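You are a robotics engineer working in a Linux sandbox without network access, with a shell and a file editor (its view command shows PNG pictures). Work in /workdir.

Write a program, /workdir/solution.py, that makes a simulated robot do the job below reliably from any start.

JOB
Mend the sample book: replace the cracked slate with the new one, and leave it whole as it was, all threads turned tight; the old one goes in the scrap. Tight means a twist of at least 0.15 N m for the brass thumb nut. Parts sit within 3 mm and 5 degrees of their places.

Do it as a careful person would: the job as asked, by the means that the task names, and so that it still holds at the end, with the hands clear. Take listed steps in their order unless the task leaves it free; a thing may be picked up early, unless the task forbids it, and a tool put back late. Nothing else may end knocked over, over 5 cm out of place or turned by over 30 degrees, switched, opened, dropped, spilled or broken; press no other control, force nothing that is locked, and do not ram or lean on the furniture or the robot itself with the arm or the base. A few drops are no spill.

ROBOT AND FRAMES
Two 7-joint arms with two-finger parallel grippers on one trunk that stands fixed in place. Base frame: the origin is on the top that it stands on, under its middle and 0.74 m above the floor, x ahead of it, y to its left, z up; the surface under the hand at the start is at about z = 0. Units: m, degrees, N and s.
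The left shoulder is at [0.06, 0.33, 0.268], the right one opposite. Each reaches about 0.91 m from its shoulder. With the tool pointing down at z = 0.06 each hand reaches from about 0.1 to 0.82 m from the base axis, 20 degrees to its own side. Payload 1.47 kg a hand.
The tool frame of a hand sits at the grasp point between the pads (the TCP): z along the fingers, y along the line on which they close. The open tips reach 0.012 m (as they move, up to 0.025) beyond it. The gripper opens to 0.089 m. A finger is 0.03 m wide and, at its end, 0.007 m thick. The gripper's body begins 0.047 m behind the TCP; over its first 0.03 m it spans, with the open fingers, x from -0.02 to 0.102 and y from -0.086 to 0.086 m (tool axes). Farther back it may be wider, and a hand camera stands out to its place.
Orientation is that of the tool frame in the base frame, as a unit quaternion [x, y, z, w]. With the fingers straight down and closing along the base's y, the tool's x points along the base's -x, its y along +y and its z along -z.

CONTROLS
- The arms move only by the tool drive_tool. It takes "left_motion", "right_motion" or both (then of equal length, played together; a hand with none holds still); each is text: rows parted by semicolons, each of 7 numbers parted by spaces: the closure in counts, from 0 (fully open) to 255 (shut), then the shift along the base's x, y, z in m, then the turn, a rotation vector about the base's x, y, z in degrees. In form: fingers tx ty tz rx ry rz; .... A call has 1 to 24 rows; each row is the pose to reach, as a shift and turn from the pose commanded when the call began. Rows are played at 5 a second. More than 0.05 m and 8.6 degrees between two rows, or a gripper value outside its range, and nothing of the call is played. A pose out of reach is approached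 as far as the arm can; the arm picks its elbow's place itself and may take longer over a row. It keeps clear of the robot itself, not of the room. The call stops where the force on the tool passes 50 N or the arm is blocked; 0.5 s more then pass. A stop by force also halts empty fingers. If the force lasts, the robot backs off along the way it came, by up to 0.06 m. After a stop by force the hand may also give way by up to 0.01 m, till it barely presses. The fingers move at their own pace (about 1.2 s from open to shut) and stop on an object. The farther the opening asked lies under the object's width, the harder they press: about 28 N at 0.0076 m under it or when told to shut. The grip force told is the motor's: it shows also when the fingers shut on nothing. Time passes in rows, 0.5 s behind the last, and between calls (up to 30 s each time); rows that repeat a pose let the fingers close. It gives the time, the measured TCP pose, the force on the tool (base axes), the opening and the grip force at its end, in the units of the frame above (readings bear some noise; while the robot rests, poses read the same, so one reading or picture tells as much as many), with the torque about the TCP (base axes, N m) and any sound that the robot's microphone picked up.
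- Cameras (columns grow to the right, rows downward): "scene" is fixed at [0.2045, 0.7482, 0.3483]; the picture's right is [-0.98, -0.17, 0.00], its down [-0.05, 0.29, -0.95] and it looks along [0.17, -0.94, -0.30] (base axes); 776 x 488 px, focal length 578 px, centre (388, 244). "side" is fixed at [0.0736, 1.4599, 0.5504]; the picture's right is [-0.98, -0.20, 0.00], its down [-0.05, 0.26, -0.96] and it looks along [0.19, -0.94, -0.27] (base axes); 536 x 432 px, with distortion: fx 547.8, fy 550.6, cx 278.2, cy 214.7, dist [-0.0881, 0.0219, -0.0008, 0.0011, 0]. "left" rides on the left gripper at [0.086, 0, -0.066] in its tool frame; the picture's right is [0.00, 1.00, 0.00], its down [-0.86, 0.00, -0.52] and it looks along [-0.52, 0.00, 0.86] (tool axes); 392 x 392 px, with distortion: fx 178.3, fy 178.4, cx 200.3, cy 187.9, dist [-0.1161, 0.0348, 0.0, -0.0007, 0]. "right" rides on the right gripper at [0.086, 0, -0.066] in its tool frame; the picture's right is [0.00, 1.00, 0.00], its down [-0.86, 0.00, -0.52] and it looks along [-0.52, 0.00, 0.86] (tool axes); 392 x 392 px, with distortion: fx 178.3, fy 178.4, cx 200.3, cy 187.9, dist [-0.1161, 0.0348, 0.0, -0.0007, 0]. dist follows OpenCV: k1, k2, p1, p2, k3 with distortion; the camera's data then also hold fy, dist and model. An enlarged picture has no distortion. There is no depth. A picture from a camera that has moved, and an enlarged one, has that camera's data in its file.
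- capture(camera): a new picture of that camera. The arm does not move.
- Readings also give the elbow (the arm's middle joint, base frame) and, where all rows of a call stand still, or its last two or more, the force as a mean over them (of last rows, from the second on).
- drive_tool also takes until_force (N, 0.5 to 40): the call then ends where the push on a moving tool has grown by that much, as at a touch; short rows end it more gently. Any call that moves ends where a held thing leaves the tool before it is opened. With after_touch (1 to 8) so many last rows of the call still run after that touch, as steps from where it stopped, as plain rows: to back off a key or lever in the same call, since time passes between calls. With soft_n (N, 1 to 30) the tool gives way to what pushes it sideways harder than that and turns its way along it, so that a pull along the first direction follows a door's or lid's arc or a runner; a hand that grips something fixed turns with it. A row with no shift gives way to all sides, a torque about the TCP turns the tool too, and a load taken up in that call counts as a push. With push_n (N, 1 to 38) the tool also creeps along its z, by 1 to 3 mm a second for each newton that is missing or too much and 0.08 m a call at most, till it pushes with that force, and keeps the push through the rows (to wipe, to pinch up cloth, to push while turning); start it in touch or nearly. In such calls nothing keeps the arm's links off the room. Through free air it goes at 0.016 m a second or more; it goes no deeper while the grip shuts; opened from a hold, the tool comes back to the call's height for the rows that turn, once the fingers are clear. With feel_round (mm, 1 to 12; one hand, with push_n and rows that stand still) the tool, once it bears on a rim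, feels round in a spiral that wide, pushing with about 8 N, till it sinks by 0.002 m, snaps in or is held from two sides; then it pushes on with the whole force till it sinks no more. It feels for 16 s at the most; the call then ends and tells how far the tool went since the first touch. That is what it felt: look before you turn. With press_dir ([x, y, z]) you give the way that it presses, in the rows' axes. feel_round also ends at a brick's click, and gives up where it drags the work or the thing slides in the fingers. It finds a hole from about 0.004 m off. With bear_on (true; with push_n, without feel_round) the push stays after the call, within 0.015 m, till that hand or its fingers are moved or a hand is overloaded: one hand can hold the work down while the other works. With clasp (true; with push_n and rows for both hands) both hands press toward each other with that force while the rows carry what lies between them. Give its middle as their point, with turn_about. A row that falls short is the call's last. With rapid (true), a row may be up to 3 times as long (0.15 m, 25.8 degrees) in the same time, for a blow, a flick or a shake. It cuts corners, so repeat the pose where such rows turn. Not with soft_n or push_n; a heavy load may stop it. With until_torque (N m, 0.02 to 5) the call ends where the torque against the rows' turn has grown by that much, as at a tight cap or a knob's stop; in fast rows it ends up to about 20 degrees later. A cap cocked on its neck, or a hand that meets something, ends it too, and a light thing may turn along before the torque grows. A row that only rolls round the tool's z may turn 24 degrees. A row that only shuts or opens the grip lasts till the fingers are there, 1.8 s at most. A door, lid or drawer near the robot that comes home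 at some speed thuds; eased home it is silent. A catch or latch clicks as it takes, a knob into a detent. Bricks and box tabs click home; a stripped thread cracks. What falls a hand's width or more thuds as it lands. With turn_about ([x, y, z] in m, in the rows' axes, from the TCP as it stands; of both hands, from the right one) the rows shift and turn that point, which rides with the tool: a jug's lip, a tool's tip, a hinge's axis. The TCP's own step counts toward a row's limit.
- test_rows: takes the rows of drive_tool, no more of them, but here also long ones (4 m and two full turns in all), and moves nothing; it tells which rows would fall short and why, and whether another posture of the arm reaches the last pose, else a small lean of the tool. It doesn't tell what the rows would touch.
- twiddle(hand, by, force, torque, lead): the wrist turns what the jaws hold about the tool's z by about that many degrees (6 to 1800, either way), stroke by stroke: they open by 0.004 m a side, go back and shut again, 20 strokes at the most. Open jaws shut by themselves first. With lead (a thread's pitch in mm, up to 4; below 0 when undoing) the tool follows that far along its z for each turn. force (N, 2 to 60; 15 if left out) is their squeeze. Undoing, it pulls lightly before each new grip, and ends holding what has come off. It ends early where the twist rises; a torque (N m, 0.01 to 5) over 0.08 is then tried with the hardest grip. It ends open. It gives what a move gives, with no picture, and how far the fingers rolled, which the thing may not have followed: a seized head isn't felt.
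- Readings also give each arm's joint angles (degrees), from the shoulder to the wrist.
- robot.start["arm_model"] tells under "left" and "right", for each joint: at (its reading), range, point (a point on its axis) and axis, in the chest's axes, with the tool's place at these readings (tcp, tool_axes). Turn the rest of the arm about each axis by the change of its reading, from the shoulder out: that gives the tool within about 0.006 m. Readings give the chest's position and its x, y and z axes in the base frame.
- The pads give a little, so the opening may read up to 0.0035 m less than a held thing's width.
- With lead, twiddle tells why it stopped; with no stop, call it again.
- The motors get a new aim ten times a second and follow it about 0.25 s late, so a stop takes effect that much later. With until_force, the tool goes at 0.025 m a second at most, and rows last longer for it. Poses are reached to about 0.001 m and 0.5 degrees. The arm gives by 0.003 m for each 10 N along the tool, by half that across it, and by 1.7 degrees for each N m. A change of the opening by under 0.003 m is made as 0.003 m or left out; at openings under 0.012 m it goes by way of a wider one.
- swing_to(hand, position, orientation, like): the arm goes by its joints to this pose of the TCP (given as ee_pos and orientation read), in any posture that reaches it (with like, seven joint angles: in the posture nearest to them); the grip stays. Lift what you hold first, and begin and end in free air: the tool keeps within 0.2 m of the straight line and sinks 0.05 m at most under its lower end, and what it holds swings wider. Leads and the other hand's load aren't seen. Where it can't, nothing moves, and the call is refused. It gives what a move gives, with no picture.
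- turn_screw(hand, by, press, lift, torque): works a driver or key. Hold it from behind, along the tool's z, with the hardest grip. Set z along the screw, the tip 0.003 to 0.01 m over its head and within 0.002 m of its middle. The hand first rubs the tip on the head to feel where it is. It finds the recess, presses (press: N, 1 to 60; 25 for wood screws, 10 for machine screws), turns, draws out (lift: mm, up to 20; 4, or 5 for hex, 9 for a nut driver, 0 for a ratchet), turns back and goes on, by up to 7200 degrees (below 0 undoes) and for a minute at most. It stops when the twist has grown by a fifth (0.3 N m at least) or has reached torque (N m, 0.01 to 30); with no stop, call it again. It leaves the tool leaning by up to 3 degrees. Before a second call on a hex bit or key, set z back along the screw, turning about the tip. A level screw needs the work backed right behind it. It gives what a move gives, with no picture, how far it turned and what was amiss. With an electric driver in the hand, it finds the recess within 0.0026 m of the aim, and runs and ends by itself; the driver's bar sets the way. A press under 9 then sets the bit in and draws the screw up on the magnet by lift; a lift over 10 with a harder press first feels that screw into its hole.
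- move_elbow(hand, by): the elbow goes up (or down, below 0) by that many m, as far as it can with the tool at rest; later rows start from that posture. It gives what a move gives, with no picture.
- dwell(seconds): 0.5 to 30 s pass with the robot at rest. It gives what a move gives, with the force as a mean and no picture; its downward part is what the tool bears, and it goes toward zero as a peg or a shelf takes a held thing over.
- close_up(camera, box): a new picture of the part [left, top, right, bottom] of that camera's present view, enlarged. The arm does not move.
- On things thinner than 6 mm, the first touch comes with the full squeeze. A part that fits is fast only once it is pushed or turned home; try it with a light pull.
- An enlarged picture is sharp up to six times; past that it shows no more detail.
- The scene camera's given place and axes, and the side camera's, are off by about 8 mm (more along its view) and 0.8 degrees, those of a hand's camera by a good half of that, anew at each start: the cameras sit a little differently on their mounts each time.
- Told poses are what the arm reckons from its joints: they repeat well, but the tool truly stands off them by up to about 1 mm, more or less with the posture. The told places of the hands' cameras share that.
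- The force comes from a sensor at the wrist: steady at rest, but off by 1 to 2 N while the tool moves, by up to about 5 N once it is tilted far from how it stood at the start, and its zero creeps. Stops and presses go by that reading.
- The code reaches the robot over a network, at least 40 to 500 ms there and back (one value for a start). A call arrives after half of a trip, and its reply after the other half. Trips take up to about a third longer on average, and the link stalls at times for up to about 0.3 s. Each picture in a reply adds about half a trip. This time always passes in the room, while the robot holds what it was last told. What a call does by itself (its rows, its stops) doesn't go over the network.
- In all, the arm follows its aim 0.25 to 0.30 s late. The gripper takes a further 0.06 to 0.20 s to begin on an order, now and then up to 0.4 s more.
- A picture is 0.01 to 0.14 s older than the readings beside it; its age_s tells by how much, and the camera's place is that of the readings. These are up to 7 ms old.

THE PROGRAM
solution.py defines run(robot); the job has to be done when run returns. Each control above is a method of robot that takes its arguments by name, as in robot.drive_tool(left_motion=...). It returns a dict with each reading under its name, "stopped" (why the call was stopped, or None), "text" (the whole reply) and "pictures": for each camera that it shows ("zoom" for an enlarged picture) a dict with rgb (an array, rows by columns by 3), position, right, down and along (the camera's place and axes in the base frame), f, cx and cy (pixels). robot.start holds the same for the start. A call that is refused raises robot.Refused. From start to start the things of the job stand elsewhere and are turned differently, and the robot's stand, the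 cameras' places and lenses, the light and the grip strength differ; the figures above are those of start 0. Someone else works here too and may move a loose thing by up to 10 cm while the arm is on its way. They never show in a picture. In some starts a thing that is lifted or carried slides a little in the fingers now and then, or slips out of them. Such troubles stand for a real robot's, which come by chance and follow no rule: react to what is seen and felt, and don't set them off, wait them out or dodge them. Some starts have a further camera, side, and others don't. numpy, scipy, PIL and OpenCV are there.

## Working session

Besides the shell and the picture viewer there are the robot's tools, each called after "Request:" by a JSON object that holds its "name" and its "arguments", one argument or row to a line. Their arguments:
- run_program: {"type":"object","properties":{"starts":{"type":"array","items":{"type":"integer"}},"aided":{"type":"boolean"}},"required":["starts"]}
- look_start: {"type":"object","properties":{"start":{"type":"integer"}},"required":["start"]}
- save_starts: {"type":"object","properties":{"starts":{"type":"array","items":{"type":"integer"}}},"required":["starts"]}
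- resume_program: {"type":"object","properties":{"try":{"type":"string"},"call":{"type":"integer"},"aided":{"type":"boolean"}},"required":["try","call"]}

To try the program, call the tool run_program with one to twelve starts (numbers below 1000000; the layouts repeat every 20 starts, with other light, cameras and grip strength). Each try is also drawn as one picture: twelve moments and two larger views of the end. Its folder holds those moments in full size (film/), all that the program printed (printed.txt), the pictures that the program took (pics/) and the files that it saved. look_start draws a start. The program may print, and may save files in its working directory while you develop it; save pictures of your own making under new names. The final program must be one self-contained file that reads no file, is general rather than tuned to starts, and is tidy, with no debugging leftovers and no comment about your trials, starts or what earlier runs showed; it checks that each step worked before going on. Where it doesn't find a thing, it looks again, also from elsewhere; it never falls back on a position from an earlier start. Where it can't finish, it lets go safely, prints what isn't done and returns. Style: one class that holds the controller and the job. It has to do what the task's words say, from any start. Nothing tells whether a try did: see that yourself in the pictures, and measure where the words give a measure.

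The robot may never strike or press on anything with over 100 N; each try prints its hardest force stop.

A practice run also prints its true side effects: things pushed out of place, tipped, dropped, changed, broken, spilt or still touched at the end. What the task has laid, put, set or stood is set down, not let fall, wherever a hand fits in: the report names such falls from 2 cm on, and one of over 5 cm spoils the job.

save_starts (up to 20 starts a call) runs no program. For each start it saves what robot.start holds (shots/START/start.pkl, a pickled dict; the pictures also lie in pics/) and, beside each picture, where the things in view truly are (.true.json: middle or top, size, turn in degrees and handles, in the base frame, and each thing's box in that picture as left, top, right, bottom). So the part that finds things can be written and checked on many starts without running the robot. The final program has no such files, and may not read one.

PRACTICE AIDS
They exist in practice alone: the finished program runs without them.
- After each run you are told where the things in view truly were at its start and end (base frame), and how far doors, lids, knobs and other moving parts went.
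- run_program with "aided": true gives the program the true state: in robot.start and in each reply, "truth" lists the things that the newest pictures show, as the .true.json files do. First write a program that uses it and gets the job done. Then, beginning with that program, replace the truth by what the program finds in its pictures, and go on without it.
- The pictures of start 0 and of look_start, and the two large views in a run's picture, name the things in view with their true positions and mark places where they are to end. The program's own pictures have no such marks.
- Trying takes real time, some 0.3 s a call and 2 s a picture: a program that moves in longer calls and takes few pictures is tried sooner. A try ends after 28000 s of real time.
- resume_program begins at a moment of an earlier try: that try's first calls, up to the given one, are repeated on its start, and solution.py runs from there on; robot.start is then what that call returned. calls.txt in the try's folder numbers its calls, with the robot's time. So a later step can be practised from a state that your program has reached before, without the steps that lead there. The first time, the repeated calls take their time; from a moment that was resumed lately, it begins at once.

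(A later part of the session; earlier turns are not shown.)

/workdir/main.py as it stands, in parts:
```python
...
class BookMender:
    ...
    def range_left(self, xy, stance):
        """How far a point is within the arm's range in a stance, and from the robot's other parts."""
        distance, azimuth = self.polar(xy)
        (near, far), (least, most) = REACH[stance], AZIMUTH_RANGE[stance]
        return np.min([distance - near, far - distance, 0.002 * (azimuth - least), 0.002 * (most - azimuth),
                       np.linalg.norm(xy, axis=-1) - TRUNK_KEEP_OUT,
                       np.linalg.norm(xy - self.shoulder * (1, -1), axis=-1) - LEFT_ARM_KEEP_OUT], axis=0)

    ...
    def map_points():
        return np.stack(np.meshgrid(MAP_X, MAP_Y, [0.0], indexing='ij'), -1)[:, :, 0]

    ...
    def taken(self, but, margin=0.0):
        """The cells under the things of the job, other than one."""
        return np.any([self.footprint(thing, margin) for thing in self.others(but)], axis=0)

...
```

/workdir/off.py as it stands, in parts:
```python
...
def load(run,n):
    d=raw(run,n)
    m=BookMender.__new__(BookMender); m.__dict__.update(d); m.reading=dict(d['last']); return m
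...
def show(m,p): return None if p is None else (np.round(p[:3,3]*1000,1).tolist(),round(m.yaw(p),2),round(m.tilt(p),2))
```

```bash
cd /workdir && cat devtail.py mk.sh off.py ed.py lg.sh
```

```text
import pickle, traceback, sys, zlib, base64
class Dev(BookMender):
    NAMES={'cover':'sample book cover','new slate':'new slate','scrap tray':'scrap tray','thumb nut':'brass thumb nut','cracked slate':'cracked slate'}
    OWN=('f','g','n','k','T','robot','reading')
    def __init__(s,robot,state=None):
        s.f=open('log.txt','w'); s.g=open('states.txt','w'); s.n=0; s.k=0; s.T={}
        if state:
            s.robot=robot; s.n,d=pickle.loads(zlib.decompress(base64.b64decode(state))); s.__dict__.update(d)
            s.reading=robot.start if 'right_ee_pos' in robot.start else d['last']
        else: super().__init__(robot)
        s.keep(robot.start)
    def dump(s):
        d={k:v for k,v in s.__dict__.items() if k not in s.OWN}
        d['lens']={**s.lens,'rgb':np.zeros_like(s.lens['rgb'])}
        d['last']={k:v for k,v in s.reading.items() if k not in('pictures','truth','text')}
        print(s.n,base64.b64encode(zlib.compress(pickle.dumps((s.n,d)),6)).decode(),file=s.g,flush=True)
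    def keep(s,r):
        for t in r.get('truth',[]): s.T[t['name']]=t
    def log(s,*a): print(*a,file=s.f,flush=True)
    def P(s,p):
        if p is None: return None
        return '(%.1f %.1f %.1f y%.2f t%.2f,%.2f)'%(*(p[:3,3]*1000),s.yaw(p),math.degrees(p[2,0]),math.degrees(p[2,1]))
    def call(s,control,**a):
        if control in('capture','close_up'): s.dump()
        s.n+=1
        try: r=super().call(control,**a)
        except Exception as e:
            s.log(s.n,control,'REFUSED',e); raise
        s.keep(r); h='right'
        fr=sys._getframe(1); st=[]
        while fr and len(st)<2:
            n=fr.f_code.co_name
            if n not in('play','move','call','wrapped','look'): st.append(n)
            fr=fr.f_back
        if control in('capture','close_up'): s.log(s.n,'PIC','<'.join(st))
        elif 'right_ee_pos' in r:
            ex={k:(v[:160] if isinstance(v,str) else v) for k,v in r.items() if not k.startswith(('left_','right_','chest','truth','text','pictures','time_s','right joints','left joints')) and v is not None}
            s.log(s.n,'%.0fs'%r['time_s'],'<'.join(st),s.P(s.tool()),'F',s.force().round(1).tolist(),'M',r[h+'_moment'],'w%.1f'%(1000*s.width()),'q',[round(x) for x in r[h+'_joint angles']],ex or '')
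        return r
    def fit(s,view,thing,guess,**k):
        p=super().fit(view,thing,guess,**k); s.k+=1
        t=s.T.get(s.NAMES.get(thing.name,'oak sample'))
        s.log('   fit',s.k,thing.name,s.P(p),'guess',s.P(guess),('truth %s %s %s'%(t['centre'],t['yaw'],t['tilt'])) if t else '')
        im=np.uint8(view.rgb[...,::-1]*(0.6+0.4*s.clear_for(view,thing)[...,None])).copy(); q=guess if p is None else p
        for x in s.project(view,s.carry(q,s.edges(view,thing.shape,q)[0])): cv2.circle(im,tuple(int(round(np.clip(y,-99,999)*16)) for y in x),10,(0,0,255) if p is None else (0,255,0),-1,cv2.LINE_AA,4)
        if s.k<200: cv2.imwrite('fit%03d.jpg'%s.k,im,[cv2.IMWRITE_JPEG_QUALITY,80])
        return p
    def calibrate(s):
        ok=super().calibrate(); e=s.mount_error; s.log('   mount',ok,(e[:3,3]*1000).round(1),Rotation.from_matrix(e[:3,:3]).as_rotvec(degrees=True).round(2),s.P(s.top.pose)); return ok
    def inspect_load(s):
        ok=super().inspect_load(); s.log('   in hand',ok,s.P(FINGERS_DOWN@s.in_hand)); return ok
    def feed(s,goal,a):
        s.dump(); s.log('   FEED',s.P(goal),a); n=s.n; r=super().feed(goal,a); s.log('   FED',s.P(r[0]),r[1],s.n-n,'calls'); return r
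    def recover(s):
        s.dump(); s.log('   RECOVER',sys.exc_info()[1]); return super().recover()
    def note(s,thing,pose):
        r=super().note(thing,pose); s.log('   NOTE',thing.name,s.P(thing.pose),'moved %.1f'%(r*1e3)); return r
    def clear_grip(s,thing):
        r=super().clear_grip(thing); s.log('   GRIP',thing.name,r and (r[0],s.P(np.linalg.inv(thing.pose)@r[1]@FINGERS_DOWN),r[2])); return r
    def silhouette_pose(s,*a):
        r=super().silhouette_pose(*a); s.log('   SILHOUETTE',s.P(r)); return r
    def free_spot(s,thing):
        p=super().free_spot(thing); im=np.dstack([s.free*255,(~s.tall)*255,(~s.taken(thing))*255]).astype(np.uint8)
        s.log('   SPOT',thing.name,s.P(p))
        i=((p[:2,3]-(MAP_X[0],MAP_Y[0]))/CELL).astype(int); cv2.circle(im,(int(i[1]),int(i[0])),3,(0,0,255),-1); cv2.imwrite('map%03d.png'%s.n,im[::-1,::-1]); return p
STATE=None
def run(robot):
    d=Dev(robot,STATE)
    try: experiment(d) if STATE else d.run()
    except Exception: traceback.print_exc(file=sys.stdout)
    print('calls',d.n,'time',d.reading['time_s'])
#!/bin/bash
# mk.sh [run call experimentfile]
cd /workdir; cat main.py devtail.py > solution.py
if [ -n "$1" ]; then echo "STATE='$(awk -v n=$2 '$1==n{s=$2} END{print s}' runs/$1/states.txt)'" >> solution.py; cat $3 >> solution.py; fi
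python3 -c "import ast;ast.parse(open('solution.py').read())"
import sys,pickle,json,glob,time,zlib,base64,numpy as np,cv2,types
import main,cam
from main import *
np.set_printoptions(precision=4,suppress=True,linewidth=200)
def raw(run,n):
    line=[l for l in open(f'runs/{run}/states.txt') if int(l.split()[0])<=n][-1]
    return pickle.loads(zlib.decompress(base64.b64decode(line.split()[1])))[1]
def load(run,n):
    d=raw(run,n)
    m=BookMender.__new__(BookMender); m.__dict__.update(d); m.reading=dict(d['last']); return m
def old(run,n):
    d=raw(run,n); S=int(run.split('start')[1])%20
    m=BookMender(types.SimpleNamespace(start=pickle.load(open(f'shots/{S}/start.pkl','rb'))))
    m.reading=dict(d['last']); m.stance=0
    for k in('mount_error','bracket','table_colour'):
        v=d[k]; setattr(m,k,v['right'] if isinstance(v,dict) else v)
    m.free,m.tall=d['free'],d['tall']
    m.top.pose=d['cover'].pose; m.tray.pose=d['tray'].pose; m.new_slate.pose=d['new_slate'].pose; m.nut.pose=d['nut'].pose
    m.d=d
    return m
def view(m,base,width=None):
    p=cam.load(base); b=m.bracket
    T=m.told_pose(p)@np.linalg.inv(b)
    m.reading['right_ee_pos']=T[:3,3]; m.reading['right_orientation']=Rotation.from_matrix(T[:3,:3]).as_quat()
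    if width: m.reading['right_grip_width']=width
    return m.read_picture(p)
def draw(m,v,thing,pose,k=2):
    im=cv2.resize(np.uint8(v.rgb[...,::-1]*(0.6+0.4*m.clear_for(v,thing)[...,None])),None,fx=k,fy=k,interpolation=cv2.INTER_CUBIC)
    if pose is not None:
        mk_=m.trace(v,thing,pose,0.002)
        for p in mk_.seen: cv2.circle(im,tuple(int(round((x*k+.5*(k-1))*16)) for x in p),20,(0,255,0),-1,cv2.LINE_AA,4)
        for p in m.project(v,m.carry(pose,m.edges(v,thing.shape,pose)[0])): cv2.circle(im,tuple(int(round((x*k+.5*(k-1))*16)) for x in p),10,(0,0,255),-1,cv2.LINE_AA,4)
    return im
def show(m,p): return None if p is None else (np.round(p[:3,3]*1000,1).tolist(),round(m.yaw(p),2),round(m.tilt(p),2))
def sub(old,new,f='main.py',n=1):
    s=open(f).read()
    assert s.count(old)==n,(s.count(old),old)
    open(f,'w').write(s.replace(old,new))
def method(name,new,f='main.py'):
    import re
    s=open(f).read()
    m=re.search(r'(    @staticmethod\n)?    def '+name+r'\(.*?(?=\n    (def |@static|# ---)|\n\ndef )',s,re.S)
    assert m,name
    open(f,'w').write(s[:m.start()]+new.strip('\n')+'\n'+s[m.end():] if new.strip() else s[:m.start()]+s[m.end()+1:])
#!/bin/bash
# lg.sh run from to
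awk -v a=$2 -v b=$3 '/^[0-9]/{n=$1} n>=a && n<=b' runs/$1/log.txt | sed -E 's/ q \[[^]]*\]//; s/ guess \([^)]*\)//; s/, /,/g' | cut -c1-${4:-190}
```

```bash
cd /workdir && ls runs | tail -20; for r in 022_start6 022_start0 022_start10; do echo == $r; n=$(grep -n "FEED" runs/$r/log.txt | tail -1 | cut -d: -f1); sed -n "$n,+22p" runs/$r/log.txt | sed -E 's/ q \[[^]]*\]//; s/ guess \([^)]*\)//; s/, /,/g' | cut -c1-170 | grep -v "fit\|PIC" | head -22; done
```

```text
018_start14
018_start18
018_start4
018_start9
019_start18
020_start13
021_start15
022_start0
022_start1
022_start10
022_start12
022_start14
022_start15
022_start18
022_start2
022_start3
022_start4
022_start6
022_start9
023_start9
== 022_start6
   FEED (270.1 -206.2 101.1 y105.19 t0.00,0.00) 81.0..75.0
382 661s feed<feed (270.5 -205.4 108.5 y105.37 t0.41,-0.03) F [0.6,0.1,-0.9] M [0.01,0.12,0.0] w27.6 
383 663s feed<feed (270.5 -206.2 107.1 y105.37 t0.41,-0.03) F [0.6,0.1,-0.9] M [-0.01,0.09,-0.01] w27.6 
384 664s feed<feed (270.4 -206.2 105.9 y105.37 t0.41,-0.03) F [0.6,0.2,-0.9] M [0.0,0.09,0.0] w27.6 
385 666s feed<feed (270.4 -206.2 104.7 y105.37 t0.41,-0.03) F [0.5,-0.1,-0.5] M [-0.03,0.09,-0.01] w27.6 
386 668s feed<feed (269.9 -206.2 104.4 y105.44 t0.32,0.04) F [-0.0,-1.5,2.1] M [-0.06,0.15,-0.01] w27.6 
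387 669s feed<feed (269.9 -206.3 103.1 y105.37 t0.41,-0.03) F [0.2,-1.4,0.7] M [-0.03,0.11,-0.01] w27.6 
388 671s feed<feed (269.9 -206.3 103.1 y105.37 t0.41,-0.03) F [-0.1,-1.4,-1.2] M [-0.02,0.13,-0.01] w27.6 
389 672s feed<feed (269.6 -207.0 102.1 y105.37 t0.39,0.13) F [0.5,-0.1,-0.9] M [0.0,0.1,-0.01] w27.6 
   FED (268.9 -207.6 101.1 y105.19 t0.00,0.00) True 8 calls
390 674s start_nut<step (269.5 -207.0 100.9 y105.37 t0.41,-0.03) F [-0.9,-0.6,0.4] M [-0.01,0.09,0.0] w27.6 
391 677s start_nut<step (270.6 -209.0 100.3 y-44.82 t0.81,0.16) F [3.9,-7.1,3.5] M [-0.05,0.08,0.01] w27.6 
392 679s set_opening<let_go (270.6 -209.0 100.3 y-44.92 t0.70,0.20) F [0.6,-0.0,-0.2] M [0.0,0.09,-0.01] w44.1 
393 680s let_go<start_nut (269.6 -206.8 124.7 y-44.52 t0.17,-0.19) F [0.2,-0.1,-0.6] M [0.01,0.05,-0.01] w44.1 
394 681s rise<let_go (269.2 -207.2 140.6 y-44.52 t0.17,-0.19) F [0.7,0.0,-0.2] M [0.01,0.11,-0.01] w44.1 
395 685s travel<locate (270.9 -207.4 139.3 y30.13 t0.25,-0.05) F [0.5,0.0,-0.4] M [0.0,0.09,-0.01] w44.1 
   NOTE thumb nut (269.3 -208.0 87.3 y25.13 t0.00,0.00) moved 0.7
397 688s travel<lower_open_hand (270.2 -207.5 139.7 y105.37 t0.50,-0.10) F [0.3,-0.1,-0.3] M [0.02,0.05,-0.01] w44.1 
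398 689s lower_open_hand<grasp_nut (270.2 -207.5 125.8 y105.27 t0.50,-0.10) F [0.5,0.0,-0.2] M [0.0,0.1,-0.01] w44.1 
399 691s lower_open_hand<grasp_nut (270.6 -207.0 101.0 y105.27 t0.50,-0.10) F [0.5,-0.1,0.0] M [0.03,0.09,-0.01] w44.1 
400 692s tighten<fasten (270.4 -207.0 101.1 y105.27 t0.50,-0.10) F [0.5,-0.1,-0.2] M [0.03,0.09,0.0] w44.1 
== 022_start0
   FEED (425.7 -98.4 101.7 y107.38 t0.00,0.00) 81.0..75.0
308 573s feed<feed (425.4 -98.3 108.9 y106.99 t0.02,-0.16) F [0.1,-0.2,-0.8] M [0.03,0.01,0.03] w27.6 
309 575s feed<feed (425.5 -98.1 108.0 y106.99 t0.02,-0.16) F [-0.2,-0.1,-1.0] M [0.0,-0.03,0.03] w27.6 
310 577s feed<feed (425.6 -99.0 106.7 y106.99 t0.02,-0.16) F [0.1,-0.3,-0.8] M [0.02,0.0,0.04] w27.6 
311 578s feed<feed (426.6 -97.9 105.3 y106.99 t0.02,-0.16) F [-0.2,-0.0,-0.6] M [-0.02,-0.06,0.03] w27.6 
312 580s feed<feed (425.8 -98.3 104.7 y106.99 t0.00,0.00) F [0.8,-0.7,1.0] M [-0.09,-0.06,0.04] w27.6 
313 582s feed<feed (425.1 -98.8 104.6 y106.99 t0.00,0.00) F [1.7,-1.3,2.0] M [-0.06,-0.1,0.04] w27.6 
314 584s feed<feed (425.1 -98.9 104.6 y106.99 t0.02,-0.16) F [1.0,-0.6,0.7] M [-0.02,-0.05,0.03] w27.6 
315 585s feed<feed (426.2 -98.6 103.9 y106.99 t0.02,-0.16) F [-0.0,-0.1,-1.0] M [-0.03,-0.02,0.02] w27.6 
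316 587s feed<feed (426.1 -98.7 102.7 y106.99 t0.02,-0.16) F [-0.2,-0.2,-1.3] M [-0.04,-0.05,0.03] w27.6 
   FED (426.1 -99.1 101.7 y107.38 t0.00,0.00) True 9 calls
317 588s start_nut<step (425.9 -98.7 101.3 y106.99 t0.02,-0.16) F [-0.5,-0.5,-0.7] M [0.02,-0.03,0.04] w27.6 
318 592s start_nut<step (425.6 -98.1 100.7 y-42.92 t-0.08,-0.21) F [-2.1,1.2,0.1] M [-0.01,0.0,0.06] w27.6 
319 594s set_opening<let_go (426.4 -98.9 100.6 y-42.92 t-0.08,-0.21) F [-0.8,0.2,-0.2] M [0.01,-0.03,0.03] w44.1 
320 595s let_go<start_nut (425.7 -99.1 125.4 y-42.92 t-0.13,-0.32) F [-0.2,-0.1,-0.9] M [-0.01,-0.05,0.03] w44.1 
321 596s rise<let_go (426.0 -99.6 140.0 y-42.92 t-0.13,-0.32) F [-0.1,0.3,-0.6] M [-0.06,-0.02,0.03] w44.1 
322 600s travel<locate (425.9 -97.7 140.0 y29.80 t-0.08,-0.14) F [-0.2,0.0,-0.6] M [-0.03,-0.03,0.02] w44.1 
   NOTE thumb nut (425.1 -98.8 86.9 y32.41 t0.00,0.00) moved 1.4
324 604s travel<lower_open_hand (425.3 -99.0 139.9 y107.09 t-0.07,-0.09) F [-0.4,-0.2,-0.5] M [0.0,-0.06,0.02] w44.1 
325 606s lower_open_hand<grasp_nut (425.3 -98.4 125.2 y107.09 t-0.07,-0.09) F [-0.3,-0.1,-0.1] M [0.0,-0.06,0.04] w44.1 
326 607s lower_open_hand<grasp_nut (425.2 -98.7 100.6 y107.09 t-0.07,-0.09) F [-0.2,0.0,-0.6] M [-0.02,-0.04,0.04] w44.1 
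== 022_start10
   FEED (270.2 -173.2 101.8 y111.58 t0.00,0.00) 81.0..75.0
296 484s feed<feed (269.7 -173.2 108.7 y111.03 t0.28,-0.19) F [-0.1,0.4,-0.4] M [-0.05,0.01,0.0] w29.6 
297 485s feed<feed (269.7 -173.0 107.5 y111.03 t0.28,-0.19) F [-0.0,0.4,-0.4] M [-0.07,0.0,-0.01] w29.6 
298 487s feed<feed (271.0 -173.7 106.5 y111.03 t0.28,-0.19) F [0.1,0.6,-0.4] M [-0.09,0.0,0.0] w29.6 
299 488s feed<feed (269.5 -173.3 105.4 y111.03 t0.28,-0.19) F [0.1,0.4,-0.3] M [-0.07,0.01,0.0] w29.6 
300 490s feed<feed (270.7 -172.8 104.0 y111.03 t0.28,-0.19) F [0.2,0.4,-0.3] M [-0.06,0.03,0.0] w29.6 
301 491s feed<feed (270.4 -173.2 103.0 y111.03 t0.19,-0.13) F [1.6,0.7,0.1] M [-0.06,-0.01,-0.01] w29.6 
   FED (270.7 -173.3 101.8 y111.58 t0.00,0.00) True 6 calls
302 492s start_nut<step (269.9 -173.1 101.2 y111.09 t0.28,-0.19) F [0.2,0.6,0.3] M [-0.11,0.05,0.01] w29.6 
303 496s start_nut<step (269.4 -172.2 100.5 y-39.01 t-0.29,-0.14) F [-2.4,4.6,0.5] M [-0.08,0.05,0.02] w29.6 
304 498s set_opening<let_go (269.4 -172.2 100.5 y-39.26 t-0.33,-0.25) F [-0.2,0.7,0.3] M [-0.11,0.0,-0.01] w43.6 
305 499s let_go<start_nut (270.1 -173.3 125.2 y-38.79 t0.15,0.07) F [0.3,0.6,0.0] M [-0.09,0.06,0.0] w43.6 
306 500s rise<let_go (270.0 -173.3 140.0 y-38.64 t0.25,0.03) F [-0.1,0.6,-0.1] M [-0.09,0.01,-0.02] w43.6 
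307 503s travel<locate (268.3 -172.0 139.9 y29.66 t0.22,0.06) F [0.1,0.7,0.2] M [-0.11,0.02,0.0] w43.6 
   NOTE thumb nut (269.5 -173.3 87.1 y-8.76 t-0.00,0.00) moved 1.5
309 507s travel<lower_open_hand (269.0 -173.0 139.5 y111.35 t0.06,0.09) F [0.0,0.6,0.3] M [-0.09,0.01,-0.02] w43.6 
310 508s lower_open_hand<grasp_nut (268.5 -173.3 125.2 y111.35 t0.06,0.09) F [0.1,0.5,0.0] M [-0.07,0.03,0.0] w43.6 
311 510s lower_open_hand<grasp_nut (269.3 -173.5 100.6 y111.35 t0.06,0.09) F [-0.1,0.6,0.3] M [-0.09,-0.01,-0.01] w43.6 
312 511s tighten<fasten (269.3 -173.5 100.8 y111.35 t0.13,0.19) F [-0.0,0.5,0.3] M [-0.08,-0.01,-0.01] w43.6 
313 512s set_opening<close_on (269.7 -173.3 100.9 y111.35 t0.13,0.19) F [0.5,0.8,0.4] M [-0.05,-0.01,0.0] w29.6 
314 516s tighten<fasten (269.0 -172.1 100.4 y-38.68 t0.04,0.11) F [-2.3,4.5,0.7] M [0.08,0.07,0.01] w29.6 
```

```bash
cd /workdir && ./mk.sh && cp main.py main_v3.py
```

```text
(no output)
```

Request:
{"name": "run_program", "arguments": {
  "starts": [9,18,5,7,8,11,13,16,17,19],
  "aided": true
}}

```text
start 9: the program ran to its end; ended at 692 s after 374 calls; force stops 0; side effects: none; picture: runs/024_start9/film.png
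truly, at the start (base frame, m): sample book back middle [0.171, -0.083, 0.039], turned -103.0 degrees; cork sample middle [0.171, -0.083, 0.021], turned -103.0 degrees; brick sample middle [0.171, -0.083, 0.031], turned -103.0 degrees; new slate middle [0.361, -0.035, 0.005], turned 179.0 degrees; oak sample middle [0.171, -0.083, 0.051], turned -103.0 degrees; sample book cover middle [0.171, -0.083, 0.061], turned -103.0 degrees; brass thumb nut middle [0.184, -0.024, 0.073], turned -103.0 degrees; cracked slate middle [0.171, -0.083, 0.041], turned -103.0 degrees; scrap top [0.222, 0.202, 0.004], turned -75.0 degrees; sample book leaflet middle [0.599, -0.127, 0.133], turned -88.0 degrees; scrap tray middle [0.222, 0.202, 0.013], turned -75.0 degrees
truly, at the end (base frame, m): sample book back middle [0.17, -0.085, 0.039], turned -103.0 degrees; cork sample middle [0.17, -0.085, 0.021], turned -103.0 degrees; brick sample middle [0.17, -0.085, 0.031], turned -103.0 degrees; new slate middle [0.169, -0.085, 0.041], turned -103.0 degrees; oak sample middle [0.169, -0.085, 0.051], turned -103.0 degrees; sample book cover middle [0.169, -0.085, 0.061], turned -103.0 degrees; brass thumb nut middle [0.183, -0.027, 0.073], turned 46.0 degrees; cracked slate middle [0.224, 0.203, 0.009], turned -76.0 degrees; scrap top [0.222, 0.202, 0.004], turned -75.0 degrees; scrap tray middle [0.222, 0.202, 0.013], turned -75.0 degrees; sample book leaflet middle [0.599, -0.127, 0.133], turned -88.0 degrees
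The book is mended.
calls 374 time 691.9

start 18: the program ran to its end; ended at 369 s after 212 calls; force stops 0; side effects: book slate cracked is still touched; picture: runs/024_start18/film.png
truly, at the start (base frame, m): sample book back middle [0.217, -0.287, 0.039], turned -81.0 degrees; cork sample middle [0.217, -0.287, 0.021], turned -81.0 degrees; brick sample middle [0.217, -0.287, 0.031], turned -81.0 degrees; new slate middle [0.323, -0.214, 0.005], turned -85.0 degrees; oak sample middle [0.217, -0.287, 0.051], turned -81.0 degrees; sample book cover middle [0.216, -0.287, 0.061], turned -81.0 degrees; brass thumb nut middle [0.207, -0.228, 0.073], turned -81.0 degrees; cracked slate middle [0.217, -0.287, 0.041], turned -81.0 degrees; scrap top [0.318, 0.097, 0.004], turned -93.0 degrees; sample book leaflet middle [0.567, -0.097, 0.133], turned -92.0 degrees; scrap tray middle [0.318, 0.097, 0.013], turned -93.0 degrees
truly, at the end (base frame, m): sample book back middle [0.216, -0.287, 0.039], turned -80.0 degrees; cork sample middle [0.216, -0.287, 0.021], turned -80.0 degrees; brick sample middle [0.216, -0.287, 0.031], turned -80.0 degrees; new slate middle [0.323, -0.214, 0.005], turned -85.0 degrees; oak sample middle [0.16, -0.54, 0.005], turned -130.0 degrees; sample book cover middle [0.31, -0.49, 0.005], turned -130.0 degrees; brass thumb nut middle [0.229, -0.091, 0.007], turned -12.0 degrees; cracked slate middle [0.215, -0.288, 0.095], turned -80.0 degrees; scrap top [0.318, 0.097, 0.004], turned -93.0 degrees; sample book leaflet middle [0.567, -0.097, 0.133], turned -92.0 degrees; scrap tray middle [0.318, 0.097, 0.013], turned -93.0 degrees
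Trying again: there is no room to lay the cracked slate down
Trying again: there is no room to lay the cracked slate down
Trying again: there is no room to lay the cracked slate down
Trying again: there is no room to lay the cracked slate down
Trying again: there is no room to lay the cracked slate down
Trying again: there is no room to lay the cracked slate down
Trying again: there is no room to lay the cracked slate down
Trying again: there is no room to lay the cracked slate down
Trying again: there is no room to lay the cracked slate down
Trying again: there is no room to lay the cracked slate down
Trying again: there is no room to lay the cracked slate down
Trying again: there is no room to lay the cracked slate down
Trying again: there is no room to lay the cracked slate down
Trying again: there is no room to lay the cracked slate down
Trying again: there is no room to lay the cracked slate down
Trying again: there is no room to lay the cracked slate down
Trying again: there is no room to lay the cracked slate down
Trying again: there is no room to lay the cracked slate down
Trying again: there is no room to lay the cracked slate down
Trying again: there is no room to lay the cracked slate down
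Stopped: a step failed 20 times
Trying again: there is no room to lay the cracked slate down
Trying again: there is no room to lay the cracked slate down
Trying again: there is no room to lay the cracked slate down
Trying again: there is no room to lay the cracked slate down
Stopped: a step failed 4 times
Not done: the cracked slate is not in the scrap; the new slate is not in the book; the book is not closed; the nut is not tight
calls 212 time 368.8

start 5: the program ran to its end; ended at 853 s after 436 calls; force stops 0; side effects: none; picture: runs/024_start5/film.png
truly, at the start (base frame, m): sample book back middle [0.272, -0.234, 0.039], turned -139.0 degrees; cork sample middle [0.272, -0.234, 0.021], turned -139.0 degrees; brick sample middle [0.272, -0.234, 0.031], turned -139.0 degrees; new slate middle [0.209, -0.483, 0.005], turned 45.0 degrees; oak sample middle [0.272, -0.234, 0.051], turned -139.0 degrees; sample book cover middle [0.272, -0.234, 0.061], turned -139.0 degrees; brass thumb nut middle [0.317, -0.194, 0.073], turned -139.0 degrees; cracked slate middle [0.272, -0.234, 0.041], turned -139.0 degrees; scrap top [0.177, 0.068, 0.004], turned -99.0 degrees; sample book leaflet middle [0.553, -0.317, 0.133], turned -96.0 degrees; scrap tray middle [0.177, 0.068, 0.013], turned -99.0 degrees
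truly, at the end (base frame, m): sample book back middle [0.272, -0.236, 0.039], turned -141.0 degrees; cork sample middle [0.273, -0.236, 0.021], turned -140.0 degrees; brick sample middle [0.273, -0.236, 0.031], turned -140.0 degrees; new slate middle [0.273, -0.236, 0.041], turned -141.0 degrees; oak sample middle [0.273, -0.235, 0.051], turned -141.0 degrees; sample book cover middle [0.272, -0.236, 0.061], turned -141.0 degrees; brass thumb nut middle [0.319, -0.198, 0.073], turned -41.0 degrees; cracked slate middle [0.179, 0.07, 0.009], turned -100.0 degrees; scrap top [0.177, 0.068, 0.004], turned -99.0 degrees; sample book leaflet middle [0.553, -0.317, 0.133], turned -96.0 degrees; scrap tray middle [0.177, 0.068, 0.013], turned -99.0 degrees
Trying again: the fingers missed the new slate
The book is mended.
calls 436 time 853.0

start 7: the program ran to its end; ended at 218 s after 132 calls; force stops 0; side effects: none; picture: runs/024_start7/film.png
truly, at the start (base frame, m): sample book back middle [0.211, -0.052, 0.039], turned -86.0 degrees; cork sample middle [0.211, -0.052, 0.021], turned -86.0 degrees; brick sample middle [0.211, -0.052, 0.031], turned -86.0 degrees; new slate middle [0.258, -0.379, 0.005], turned -177.0 degrees; oak sample middle [0.211, -0.052, 0.051], turned -86.0 degrees; sample book cover middle [0.211, -0.052, 0.061], turned -86.0 degrees; brass thumb nut middle [0.207, 0.008, 0.073], turned -86.0 degrees; cracked slate middle [0.211, -0.052, 0.041], turned -86.0 degrees; scrap top [0.422, 0.078, 0.004], turned -122.0 degrees; scrap tray middle [0.422, 0.078, 0.013], turned -122.0 degrees; sample book leaflet middle [0.652, -0.19, 0.133], turned -92.0 degrees
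truly, at the end (base frame, m): sample book back middle [0.211, -0.052, 0.039], turned -86.0 degrees; cork sample middle [0.211, -0.052, 0.021], turned -86.0 degrees; brick sample middle [0.211, -0.052, 0.031], turned -86.0 degrees; new slate middle [0.258, -0.379, 0.005], turned -177.0 degrees; oak sample middle [0.211, -0.052, 0.051], turned -86.0 degrees; sample book cover middle [0.211, -0.052, 0.061], turned -86.0 degrees; brass thumb nut middle [0.18, 0.151, 0.007], turned -2.0 degrees; cracked slate middle [0.211, -0.052, 0.041], turned -86.0 degrees; scrap top [0.422, 0.078, 0.004], turned -122.0 degrees; scrap tray middle [0.422, 0.078, 0.013], turned -122.0 degrees
Trying again: the arm fell short of its aim
Trying again: the arm fell short of its aim
Trying again: the arm fell short of its aim
Trying again: the arm fell short of its aim
Trying again: the arm fell short of its aim
Trying again: the arm fell short of its aim
Trying again: the arm fell short of its aim
Trying again: the arm fell short of its aim
Trying again: the arm fell short of its aim
Trying again: the arm fell short of its aim
Trying again: the arm fell short of its aim
Trying again: the arm fell short of its aim
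Trying again: the arm fell short of its aim
Trying again: the arm fell short of its aim
Trying again: the arm fell short of its aim
Trying again: the arm fell short of its aim
Trying again: the arm fell short of its aim
Trying again: the arm fell short of its aim
Trying again: the arm fell short of its aim
Trying again: the arm fell short of its aim
Stopped: a step failed 20 times
Trying again: the arm fell short of its aim
Trying again: the arm fell short of its aim
Trying again: the arm fell short of its aim
Trying again: the arm fell short of its aim
Stopped: a step failed 4 times
Not done: the book is not opened; the cracked slate is not in the scrap; the new slate is not in the book; the book is not closed; the nut is not tight
calls 132 time 217.9

start 8: the program ran to its end; ended at 792 s after 435 calls; force stops 0; side effects: none; picture: runs/024_start8/film.png
truly, at the start (base frame, m): sample book back middle [0.343, -0.161, 0.039], turned -45.0 degrees; cork sample middle [0.343, -0.161, 0.021], turned -45.0 degrees; brick sample middle [0.343, -0.161, 0.031], turned -45.0 degrees; new slate middle [0.204, -0.405, 0.005], turned 64.0 degrees; oak sample middle [0.343, -0.161, 0.051], turned -45.0 degrees; sample book cover middle [0.343, -0.161, 0.061], turned -45.0 degrees; brass thumb nut middle [0.301, -0.119, 0.073], turned -45.0 degrees; cracked slate middle [0.343, -0.161, 0.041], turned -45.0 degrees; scrap top [0.285, 0.159, 0.004], turned -56.0 degrees; sample book leaflet middle [0.562, -0.258, 0.133], turned -90.0 degrees; scrap tray middle [0.285, 0.159, 0.013], turned -56.0 degrees
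truly, at the end (base frame, m): sample book back middle [0.344, -0.162, 0.039], turned -44.0 degrees; cork sample middle [0.344, -0.162, 0.021], turned -44.0 degrees; brick sample middle [0.344, -0.162, 0.031], turned -44.0 degrees; new slate middle [0.344, -0.162, 0.041], turned -44.0 degrees; oak sample middle [0.344, -0.162, 0.051], turned -44.0 degrees; sample book cover middle [0.344, -0.162, 0.061], turned -44.0 degrees; brass thumb nut middle [0.301, -0.12, 0.073], turned 81.0 degrees; cracked slate middle [0.286, 0.159, 0.009], turned -56.0 degrees; scrap top [0.285, 0.159, 0.004], turned -56.0 degrees; sample book leaflet middle [0.562, -0.258, 0.133], turned -90.0 degrees; scrap tray middle [0.285, 0.159, 0.013], turned -56.0 degrees
Trying again: the cover left the fingers
Trying again: the fingers missed the thumb nut
The book is mended.
calls 435 time 791.6

start 11: the program ran to its end; ended at 788 s after 385 calls; force stops 0; side effects: none; picture: runs/024_start11/film.png
truly, at the start (base frame, m): sample book back middle [0.267, -0.083, 0.039], turned -49.0 degrees; cork sample middle [0.267, -0.083, 0.021], turned -49.0 degrees; brick sample middle [0.267, -0.083, 0.031], turned -49.0 degrees; new slate middle [0.359, -0.281, 0.005], turned -163.0 degrees; oak sample middle [0.267, -0.083, 0.051], turned -49.0 degrees; sample book cover middle [0.267, -0.083, 0.061], turned -49.0 degrees; brass thumb nut middle [0.227, -0.038, 0.073], turned -49.0 degrees; cracked slate middle [0.267, -0.083, 0.041], turned -49.0 degrees; scrap top [0.441, 0.083, 0.004], turned -89.0 degrees; scrap tray middle [0.441, 0.083, 0.013], turned -89.0 degrees; sample book leaflet middle [0.621, 0.015, 0.133], turned -89.0 degrees
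truly, at the end (base frame, m): sample book back middle [0.267, -0.084, 0.039], turned -49.0 degrees; cork sample middle [0.267, -0.083, 0.021], turned -49.0 degrees; brick sample middle [0.267, -0.083, 0.031], turned -49.0 degrees; new slate middle [0.267, -0.083, 0.041], turned -49.0 degrees; oak sample middle [0.267, -0.083, 0.051], turned -49.0 degrees; sample book cover middle [0.268, -0.083, 0.061], turned -49.0 degrees; brass thumb nut middle [0.228, -0.038, 0.073], turned -152.0 degrees; cracked slate middle [0.444, 0.085, 0.009], turned -89.0 degrees; scrap top [0.441, 0.083, 0.004], turned -89.0 degrees; scrap tray middle [0.441, 0.083, 0.013], turned -89.0 degrees; sample book leaflet middle [0.621, 0.015, 0.133], turned -89.0 degrees
The book is mended.
calls 385 time 787.5

start 13: the program ran to its end; ended at 759 s after 400 calls; force stops 0; side effects: none; picture: runs/024_start13/film.png
truly, at the start (base frame, m): sample book back middle [0.356, -0.184, 0.039], turned -78.0 degrees; cork sample middle [0.356, -0.184, 0.021], turned -78.0 degrees; brick sample middle [0.356, -0.184, 0.031], turned -78.0 degrees; new slate middle [0.42, -0.467, 0.005], turned -73.0 degrees; oak sample middle [0.356, -0.184, 0.051], turned -78.0 degrees; sample book cover middle [0.356, -0.184, 0.061], turned -78.0 degrees; brass thumb nut middle [0.344, -0.125, 0.073], turned -78.0 degrees; cracked slate middle [0.356, -0.184, 0.041], turned -78.0 degrees; scrap top [0.178, 0.078, 0.004], turned -72.0 degrees; sample book leaflet middle [0.571, -0.039, 0.133], turned -43.0 degrees
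truly, at the end (base frame, m): sample book back middle [0.356, -0.183, 0.039], turned -78.0 degrees; cork sample middle [0.356, -0.183, 0.021], turned -78.0 degrees; brick sample middle [0.356, -0.183, 0.031], turned -78.0 degrees; new slate middle [0.357, -0.184, 0.041], turned -78.0 degrees; oak sample middle [0.357, -0.184, 0.051], turned -78.0 degrees; sample book cover middle [0.356, -0.184, 0.061], turned -78.0 degrees; brass thumb nut middle [0.344, -0.125, 0.073], turned -31.0 degrees; cracked slate middle [0.177, 0.079, 0.009], turned -72.0 degrees; scrap top [0.178, 0.078, 0.004], turned -72.0 degrees; sample book leaflet middle [0.571, -0.039, 0.133], turned -43.0 degrees; scrap tray middle [0.178, 0.078, 0.013], turned -72.0 degrees
Trying again: the thumb nut left the fingers
Trying again: the sample left the fingers
Trying again: the sample left the fingers
The book is mended.
calls 400 time 758.4

start 16: the program ran to its end; ended at 705 s after 374 calls; force stops 0; side effects: none; picture: runs/024_start16/film.png
truly, at the start (base frame, m): sample book back middle [0.248, -0.123, 0.039], turned -85.0 degrees; cork sample middle [0.248, -0.123, 0.021], turned -85.0 degrees; brick sample middle [0.248, -0.123, 0.031], turned -85.0 degrees; new slate middle [0.265, -0.317, 0.005], turned -176.0 degrees; oak sample middle [0.248, -0.123, 0.051], turned -85.0 degrees; sample book cover middle [0.248, -0.123, 0.061], turned -85.0 degrees; brass thumb nut middle [0.243, -0.063, 0.073], turned -85.0 degrees; cracked slate middle [0.248, -0.123, 0.041], turned -85.0 degrees; scrap top [0.317, 0.132, 0.004], turned -98.0 degrees; scrap tray middle [0.317, 0.132, 0.013], turned -98.0 degrees
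truly, at the end (base frame, m): sample book back middle [0.248, -0.123, 0.039], turned -85.0 degrees; cork sample middle [0.248, -0.123, 0.021], turned -85.0 degrees; brick sample middle [0.248, -0.123, 0.031], turned -85.0 degrees; new slate middle [0.248, -0.123, 0.041], turned -86.0 degrees; oak sample middle [0.248, -0.124, 0.051], turned -85.0 degrees; sample book cover middle [0.248, -0.124, 0.061], turned -85.0 degrees; brass thumb nut middle [0.244, -0.064, 0.073], turned 60.0 degrees; cracked slate middle [0.321, 0.133, 0.009], turned -99.0 degrees; scrap top [0.317, 0.132, 0.004], turned -98.0 degrees; scrap tray middle [0.317, 0.132, 0.013], turned -98.0 degrees; sample book leaflet middle [0.646, -0.208, 0.133], turned -85.0 degrees
Trying again: the cracked slate left the fingers
The book is mended.
calls 374 time 705.3

start 17: the program ran to its end; ended at 703 s after 399 calls; force stops 0; side effects: none; picture: runs/024_start17/film.png
truly, at the start (base frame, m): sample book back middle [0.191, -0.017, 0.039], turned -106.0 degrees; cork sample middle [0.191, -0.017, 0.021], turned -106.0 degrees; brick sample middle [0.191, -0.017, 0.031], turned -106.0 degrees; new slate middle [0.318, -0.244, 0.005], turned 131.0 degrees; oak sample middle [0.191, -0.017, 0.051], turned -106.0 degrees; sample book cover middle [0.191, -0.017, 0.061], turned -106.0 degrees; brass thumb nut middle [0.207, 0.041, 0.073], turned -106.0 degrees; cracked slate middle [0.191, -0.017, 0.041], turned -106.0 degrees; scrap top [0.366, 0.182, 0.004], turned -84.0 degrees; scrap tray middle [0.366, 0.182, 0.013], turned -84.0 degrees; sample book leaflet middle [0.603, -0.107, 0.133], turned -88.0 degrees
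truly, at the end (base frame, m): sample book back middle [0.19, -0.017, 0.039], turned -105.0 degrees; cork sample middle [0.19, -0.017, 0.021], turned -105.0 degrees; brick sample middle [0.19, -0.017, 0.031], turned -105.0 degrees; new slate middle [0.19, -0.016, 0.041], turned -105.0 degrees; oak sample middle [0.189, -0.017, 0.051], turned -105.0 degrees; sample book cover middle [0.19, -0.016, 0.061], turned -105.0 degrees; brass thumb nut middle [0.205, 0.041, 0.073], turned 19.0 degrees; cracked slate middle [0.367, 0.182, 0.009], turned -85.0 degrees; scrap top [0.366, 0.182, 0.004], turned -84.0 degrees; scrap tray middle [0.366, 0.182, 0.013], turned -84.0 degrees; sample book leaflet middle [0.603, -0.107, 0.133], turned -88.0 degrees
solution.py:505: RuntimeWarning: divide by zero encountered in divide
  yield np.float64(corners[:, :2] / corners[:, 2:])
Trying again: the new slate has shifted in the fingers
The book is mended.
calls 399 time 703.3

start 19: the program ran to its end; ended at 740 s after 410 calls; force stops 0; side effects: none; picture: runs/024_start19/film.png
truly, at the start (base frame, m): sample book back middle [0.273, -0.157, 0.039], turned -76.0 degrees; cork sample middle [0.273, -0.157, 0.021], turned -76.0 degrees; brick sample middle [0.273, -0.157, 0.031], turned -76.0 degrees; new slate middle [0.265, -0.394, 0.005], turned 64.0 degrees; oak sample middle [0.273, -0.157, 0.051], turned -76.0 degrees; sample book cover middle [0.273, -0.157, 0.061], turned -76.0 degrees; brass thumb nut middle [0.258, -0.098, 0.073], turned -76.0 degrees; cracked slate middle [0.273, -0.157, 0.041], turned -76.0 degrees; scrap top [0.327, 0.107, 0.004], turned -99.0 degrees; sample book leaflet middle [0.622, -0.261, 0.133], turned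 -75.0 degrees; scrap tray middle [0.327, 0.107, 0.013], turned -99.0 degrees; tape measure middle [0.73, -0.7, 0.033], turned -115.0 degrees
truly, at the end (base frame, m): sample book back middle [0.273, -0.156, 0.039], turned -77.0 degrees; cork sample middle [0.273, -0.156, 0.021], turned -77.0 degrees; brick sample middle [0.273, -0.156, 0.031], turned -77.0 degrees; new slate middle [0.273, -0.155, 0.041], turned -77.0 degrees; oak sample middle [0.273, -0.155, 0.051], turned -77.0 degrees; sample book cover middle [0.273, -0.156, 0.061], turned -77.0 degrees; brass thumb nut middle [0.26, -0.097, 0.073], turned 28.0 degrees; cracked slate middle [0.328, 0.107, 0.009], turned -100.0 degrees; scrap top [0.327, 0.107, 0.004], turned -99.0 degrees; scrap tray middle [0.327, 0.107, 0.013], turned -99.0 degrees; sample book leaflet middle [0.622, -0.261, 0.133], turned -75.0 degrees
Trying again: the sample left the fingers
The book is mended.
calls 410 time 740.3
```

```bash
cd /workdir && grep -n "out of reach" runs/024_start7/log.txt | head -3 | cut -c1-400; awk '/^[0-9]/{n=$1} n>=66 && n<=92' runs/024_start7/log.txt | grep -v "fit\|PIC" | sed -E 's/, /,/g' | cut -c1-330
```

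```text
122:109 198s rise<let_go (179.8 150.8 135.4 y139.87 t-0.29,-0.14) F [0.1, -0.4, -0.1] M [0.06, 0.01, 0.01] w43.9 q [58, 12, 19, 119, -5, 50, -60] {'right hand out of reach, approached as far as the arm can': 'row 3 (row 3: the arm would meet the other arm; short by 0.005 m and 0.0 degrees)'}
124:110 198s rise<recover (179.9 150.9 135.2 y139.87 t-0.33,-0.24) F [0.0, -0.3, -0.1] M [0.05, 0.0, 0.0] w43.9 q [58, 12, 19, 119, -5, 50, -60] {'right hand out of reach, approached as far as the arm can': 'row 1 (row 1: the arm would meet the other arm; short by 0.004 m and 0.0 degrees)'}
126:111 199s rise<recover (179.9 150.9 135.2 y139.87 t-0.33,-0.24) F [-0.1, -0.3, -0.2] M [0.05, 0.0, 0.01] w43.9 q [58, 12, 19, 119, -5, 50, -60] {'right hand out of reach, approached as far as the arm can': 'row 1 (row 1: the arm would meet the other arm; short by 0.005 m and 0.0 degrees)'}
66 122s unscrew<pick (205.9 8.3 99.1 y-8.49 t-0.34,0.03) F [0.3,-0.4,0.1] M [0.06,0.05,-0.01] w43.9 q [43,-7,24,148,5,39,71] 
67 123s set_opening<close_on (205.8 8.0 99.1 y-8.49 t-0.34,0.03) F [0.1,-0.8,0.2] M [0.02,0.04,0.0] w29.6 q [43,-7,24,148,5,39,71] 
68 124s unscrew<pick (205.8 8.0 99.1 y1.26 t-0.34,-0.00) F [1.1,-0.1,-2.5] M [0.07,0.03,-0.02] w29.6 q [44,-7,23,148,5,39,62] 
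69 127s unscrew<pick (206.6 7.7 99.5 y141.83 t-0.47,0.04) F [2.7,-1.1,-3.2] M [0.04,0.05,-0.01] w29.6 q [53,-7,14,148,2,39,-76] 
70 129s set_opening<unscrew (206.6 7.7 99.5 y141.93 t-0.51,-0.07) F [0.4,-0.6,-0.1] M [0.07,0.05,0.0] w43.5 q [53,-7,14,148,2,39,-77] 
71 131s unscrew<pick (206.5 8.2 99.9 y-8.60 t-0.11,0.01) F [0.2,-0.4,0.2] M [0.06,0.04,0.0] w43.5 q [40,-8,27,148,6,39,71] 
72 133s set_opening<close_on (206.5 7.9 99.8 y-8.60 t-0.11,0.12) F [0.2,-1.3,0.4] M [0.02,0.07,0.0] w29.6 q [40,-8,27,148,6,39,71] 
73 134s unscrew<pick (206.5 7.9 99.9 y1.49 t-0.12,0.11) F [0.3,0.2,-2.2] M [0.06,0.05,0.0] w29.6 q [41,-8,26,148,5,39,61] 
74 136s unscrew<pick (206.3 7.7 100.2 y141.46 t-0.11,0.04) F [0.6,-0.1,-2.5] M [0.05,0.02,0.03] w29.6 q [51,-7,16,148,3,39,-77] 
75 138s set_opening<unscrew (206.3 8.0 101.2 y141.46 t-0.11,0.04) F [0.3,-0.3,-0.8] M [0.07,0.03,0.01] w43.9 q [51,-7,16,148,3,39,-77] 
76 140s unscrew<pick (206.6 7.9 100.1 y-8.60 t-0.23,0.02) F [0.3,-0.4,0.1] M [0.05,0.04,0.01] w43.9 q [38,-8,29,148,6,39,70] 
77 142s set_opening<close_on (206.6 7.8 100.1 y-8.60 t-0.23,0.02) F [0.2,-0.3,0.1] M [0.04,0.04,0.01] w27.5 q [38,-8,29,148,6,39,70] 
78 143s unscrew<pick (206.6 7.9 100.1 y1.38 t-0.23,-0.12) F [1.1,0.5,-2.6] M [0.07,0.04,-0.01] w27.5 q [38,-8,28,148,6,39,60] 
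79 145s unscrew<pick (206.2 8.0 100.6 y141.57 t-0.15,-0.07) F [0.4,0.0,-2.9] M [0.05,0.02,0.01] w27.5 q [49,-7,18,148,3,39,-77] 
80 147s set_opening<unscrew (206.1 8.0 101.6 y141.57 t-0.15,-0.07) F [0.2,-0.3,-0.7] M [0.05,0.04,0.01] w43.9 q [49,-7,18,148,3,39,-77] 
81 149s unscrew<pick (206.4 8.0 100.7 y-8.60 t-0.24,-0.10) F [0.2,-0.4,-0.0] M [0.07,0.05,0.0] w43.9 q [41,-8,26,148,6,39,71] 
82 151s set_opening<close_on (206.4 7.8 100.7 y-8.49 t-0.23,0.02) F [0.2,-0.9,0.2] M [0.03,0.07,0.01] w29.6 q [41,-8,26,148,6,39,71] 
83 152s unscrew<pick (206.4 7.9 100.8 y1.26 t-0.23,-0.12) F [1.2,-0.1,-2.7] M [0.09,0.03,0.0] w29.6 q [42,-8,25,148,5,39,61] 
84 154s unscrew<pick (206.1 8.0 101.2 y141.46 t-0.11,0.04) F [0.3,-0.1,-2.9] M [0.08,0.04,0.01] w29.6 q [52,-7,15,148,3,39,-77] 
85 156s set_opening<unscrew (206.2 8.1 102.1 y141.46 t-0.11,0.04) F [0.3,-0.5,-0.6] M [0.07,0.05,0.0] w43.5 q [52,-7,15,148,3,39,-77] 
86 158s unscrew<pick (206.2 8.1 100.8 y-8.60 t-0.24,-0.10) F [0.4,-0.4,0.1] M [0.06,0.07,0.0] w43.5 q [38,-8,28,148,6,39,70] 
87 160s set_opening<close_on (206.2 8.0 100.8 y-8.72 t-0.24,-0.10) F [0.3,-0.9,0.3] M [0.04,0.06,0.0] w29.6 q [38,-8,28,148,6,39,70] 
88 161s unscrew<pick (206.2 7.9 100.9 y1.38 t-0.23,-0.12) F [0.5,0.1,-2.6] M [0.09,0.06,-0.01] w29.6 q [39,-8,28,148,6,39,60] 
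89 164s unscrew<pick (206.2 8.0 101.3 y141.57 t-0.15,-0.07) F [0.5,0.1,-2.9] M [0.06,0.06,0.02] w29.6 q [50,-7,17,148,3,39,-77] 
90 165s set_opening<unscrew (206.5 7.9 102.5 y141.57 t-0.15,-0.07) F [0.3,-0.3,-0.8] M [0.06,0.04,0.01] w43.5 q [50,-7,17,148,3,40,-77] 
91 167s unscrew<pick (205.8 7.8 101.5 y-8.49 t-0.25,-0.21) F [0.3,-0.4,0.1] M [0.07,0.04,0.01] w43.5 q [42,-8,25,148,6,39,71] 
92 169s set_opening<close_on (205.8 7.9 101.5 y-8.49 t-0.25,-0.21) F [0.3,-0.4,0.1] M [0.07,0.04,0.01] w27.5 q [42,-8,25,148,6,39,71] 
```

```bash
cd /workdir && grep -n "SPOT\|GRIP\|swing" runs/024_start18/log.txt | cut -c1-200 | head -20; ls runs/024_start18/map*
```

```text
2:2 6s swing<make_ready (355.8 -380.0 379.7 y180.00 t0.00,0.00) F [-0.1, -0.2, -0.1] M [0.03, -0.03, -0.01] w88.8 q [-50, -39, 26, 121, 16, 94, 152] 
3:3 10s swing<make_ready (360.3 -169.9 440.2 y0.13 t10.05,0.12) F [0.1, -0.1, 0.6] M [0.04, 0.02, 0.0] w88.8 q [35, -30, -2, 112, -7, 90, 33] 
32:21 46s swing<take_stance (247.9 -398.5 329.9 y-70.05 t0.32,0.06) F [0.0, -0.3, 0.1] M [0.04, -0.01, 0.0] w88.8 q [14, -28, -21, 124, 170, -82, -113] 
173:   SPOT thumb nut (230.0 -90.0 14.0 y10.00 t0.00,0.00)
195:   GRIP cover (-1, '(0.0 0.0 14.5 y-0.00 t0.00,0.00)', 0.066)
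202:   SPOT cover (310.0 -490.0 10.0 y-130.04 t-0.00,0.00)
223:   GRIP sample (-1, '(0.0 0.0 14.5 y0.00 t0.00,0.00)', 0.066)
229:   SPOT sample (160.0 -540.0 10.0 y-129.93 t-0.00,0.00)
250:   GRIP cracked slate (-1, '(0.0 0.0 14.5 y-0.00 t0.00,0.00)', 0.066)
runs/024_start18/map159.png
runs/024_start18/map178.png
runs/024_start18/map195.png
```

```bash
cd /workdir && cat > t1.py <<'E'
from off import *
m=load('024_start18',211)
im=np.dstack([m.free*255,(~m.tall)*255,(~m.taken(None))*255]).astype(np.uint8)
pts=m.map_points()[...,:2]
for st,col in((0,(0,0,255)),(-1,(255,0,255))):
    ok=np.uint8(m.range_left(pts,st)>0.0)
    e=ok-cv2.erode(ok,np.ones((3,3),np.uint8)); im[e>0]=col
cv2.imwrite('v/a.png',cv2.resize(im[::-1,::-1],None,fx=3,fy=3,interpolation=cv2.INTER_NEAREST))
print(m.shoulder,m.stance,m.held,show(m,m.aim))
for t in m.things: print(t.name,show(m,t.pose))
E
python3 t1.py; cat kin.py | head -60
```

```text
[ 0.06   -0.3301] -1 None ([215.5, -287.3, 140.0], -80.12, 0.0)
cover ([310.3, -490.6, 10.0], -129.97, 0.0)
new slate ([318.4, -217.2, 10.0], -84.33, 0.0)
scrap tray ([311.3, 94.9, 26.0], 87.64, 0.0)
thumb nut ([228.6, -91.3, 14.0], 9.87, 0.0)
sample ([160.1, -539.9, 10.0], -129.76, 0.0)
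cracked slate ([215.5, -287.1, 46.0], -80.14, 0.0)
import pickle,numpy as np,math
from scipy.spatial.transform import Rotation as Rot
from scipy.optimize import least_squares
np.set_printoptions(precision=3,suppress=True,linewidth=200)
st=pickle.load(open('shots/0/start.pkl','rb'))
m=st['arm_model']['right']; chest=np.array(st['chest position'])
def rod(a,t):
    K=np.array([[0,-a[2],a[1]],[a[2],0,-a[0]],[-a[1],a[0],0]]); return np.eye(3)+math.sin(t)*K+(1-math.cos(t))*K@K
AX=[np.array(a)/np.linalg.norm(a) for a in m['axis']]; PT=np.array(m['point'])
def fk(q):
    R=np.eye(3); t=np.zeros(3); pts=[]
    for a,p,d in zip(AX,PT,np.radians(np.array(q)-m['at'])):
        pts.append(R@p+t+chest); Q=rod(a,d); t=R@(p-Q@p)+t; R=R@Q
    return R@np.array(m['tcp'])+t+chest, R@np.array(m['tool_axes']).T, np.array(pts)
def down(yaw,pitch=0.0):
    a=math.radians(yaw)
    return np.array([[math.cos(a),math.sin(a),0],[math.sin(a),-math.cos(a),0],[0,0,-1.0]])@Rot.from_euler('y',pitch,degrees=True).as_matrix()
lo,hi=np.array(m['range']).T
def ik(p,R,q0,w=1e-5):
    def f(q):
        P,Q,_=fk(q); return np.r_[(P-p),0.2*Rot.from_matrix(Q@R.T).as_rotvec(),w*(q-q0)]
    r=least_squares(f,np.clip(q0,lo+1,hi-1),bounds=(lo,hi)); return r.x,np.linalg.norm(r.fun[:6])
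if __name__=='__main__':
    print(fk([18,-115,-80,181,-79,115,136])[0], fk([-15,-21,6,179,6,22,8])[0])
    for r in (0.12,0.15,0.18,0.22,0.3,0.4,0.5,0.55,0.6):
      for z in (0.025,0.15):
        for q5 in (165,130):
            q,e=ik(np.array([0.06+r,-0.33,z]),down(90),np.array([0,0,0,140,q5,-30,90.]))
            print(r,z,q.round(0),'%.4f'%e,fk(q)[2][3],end=' | ')
        print()
```

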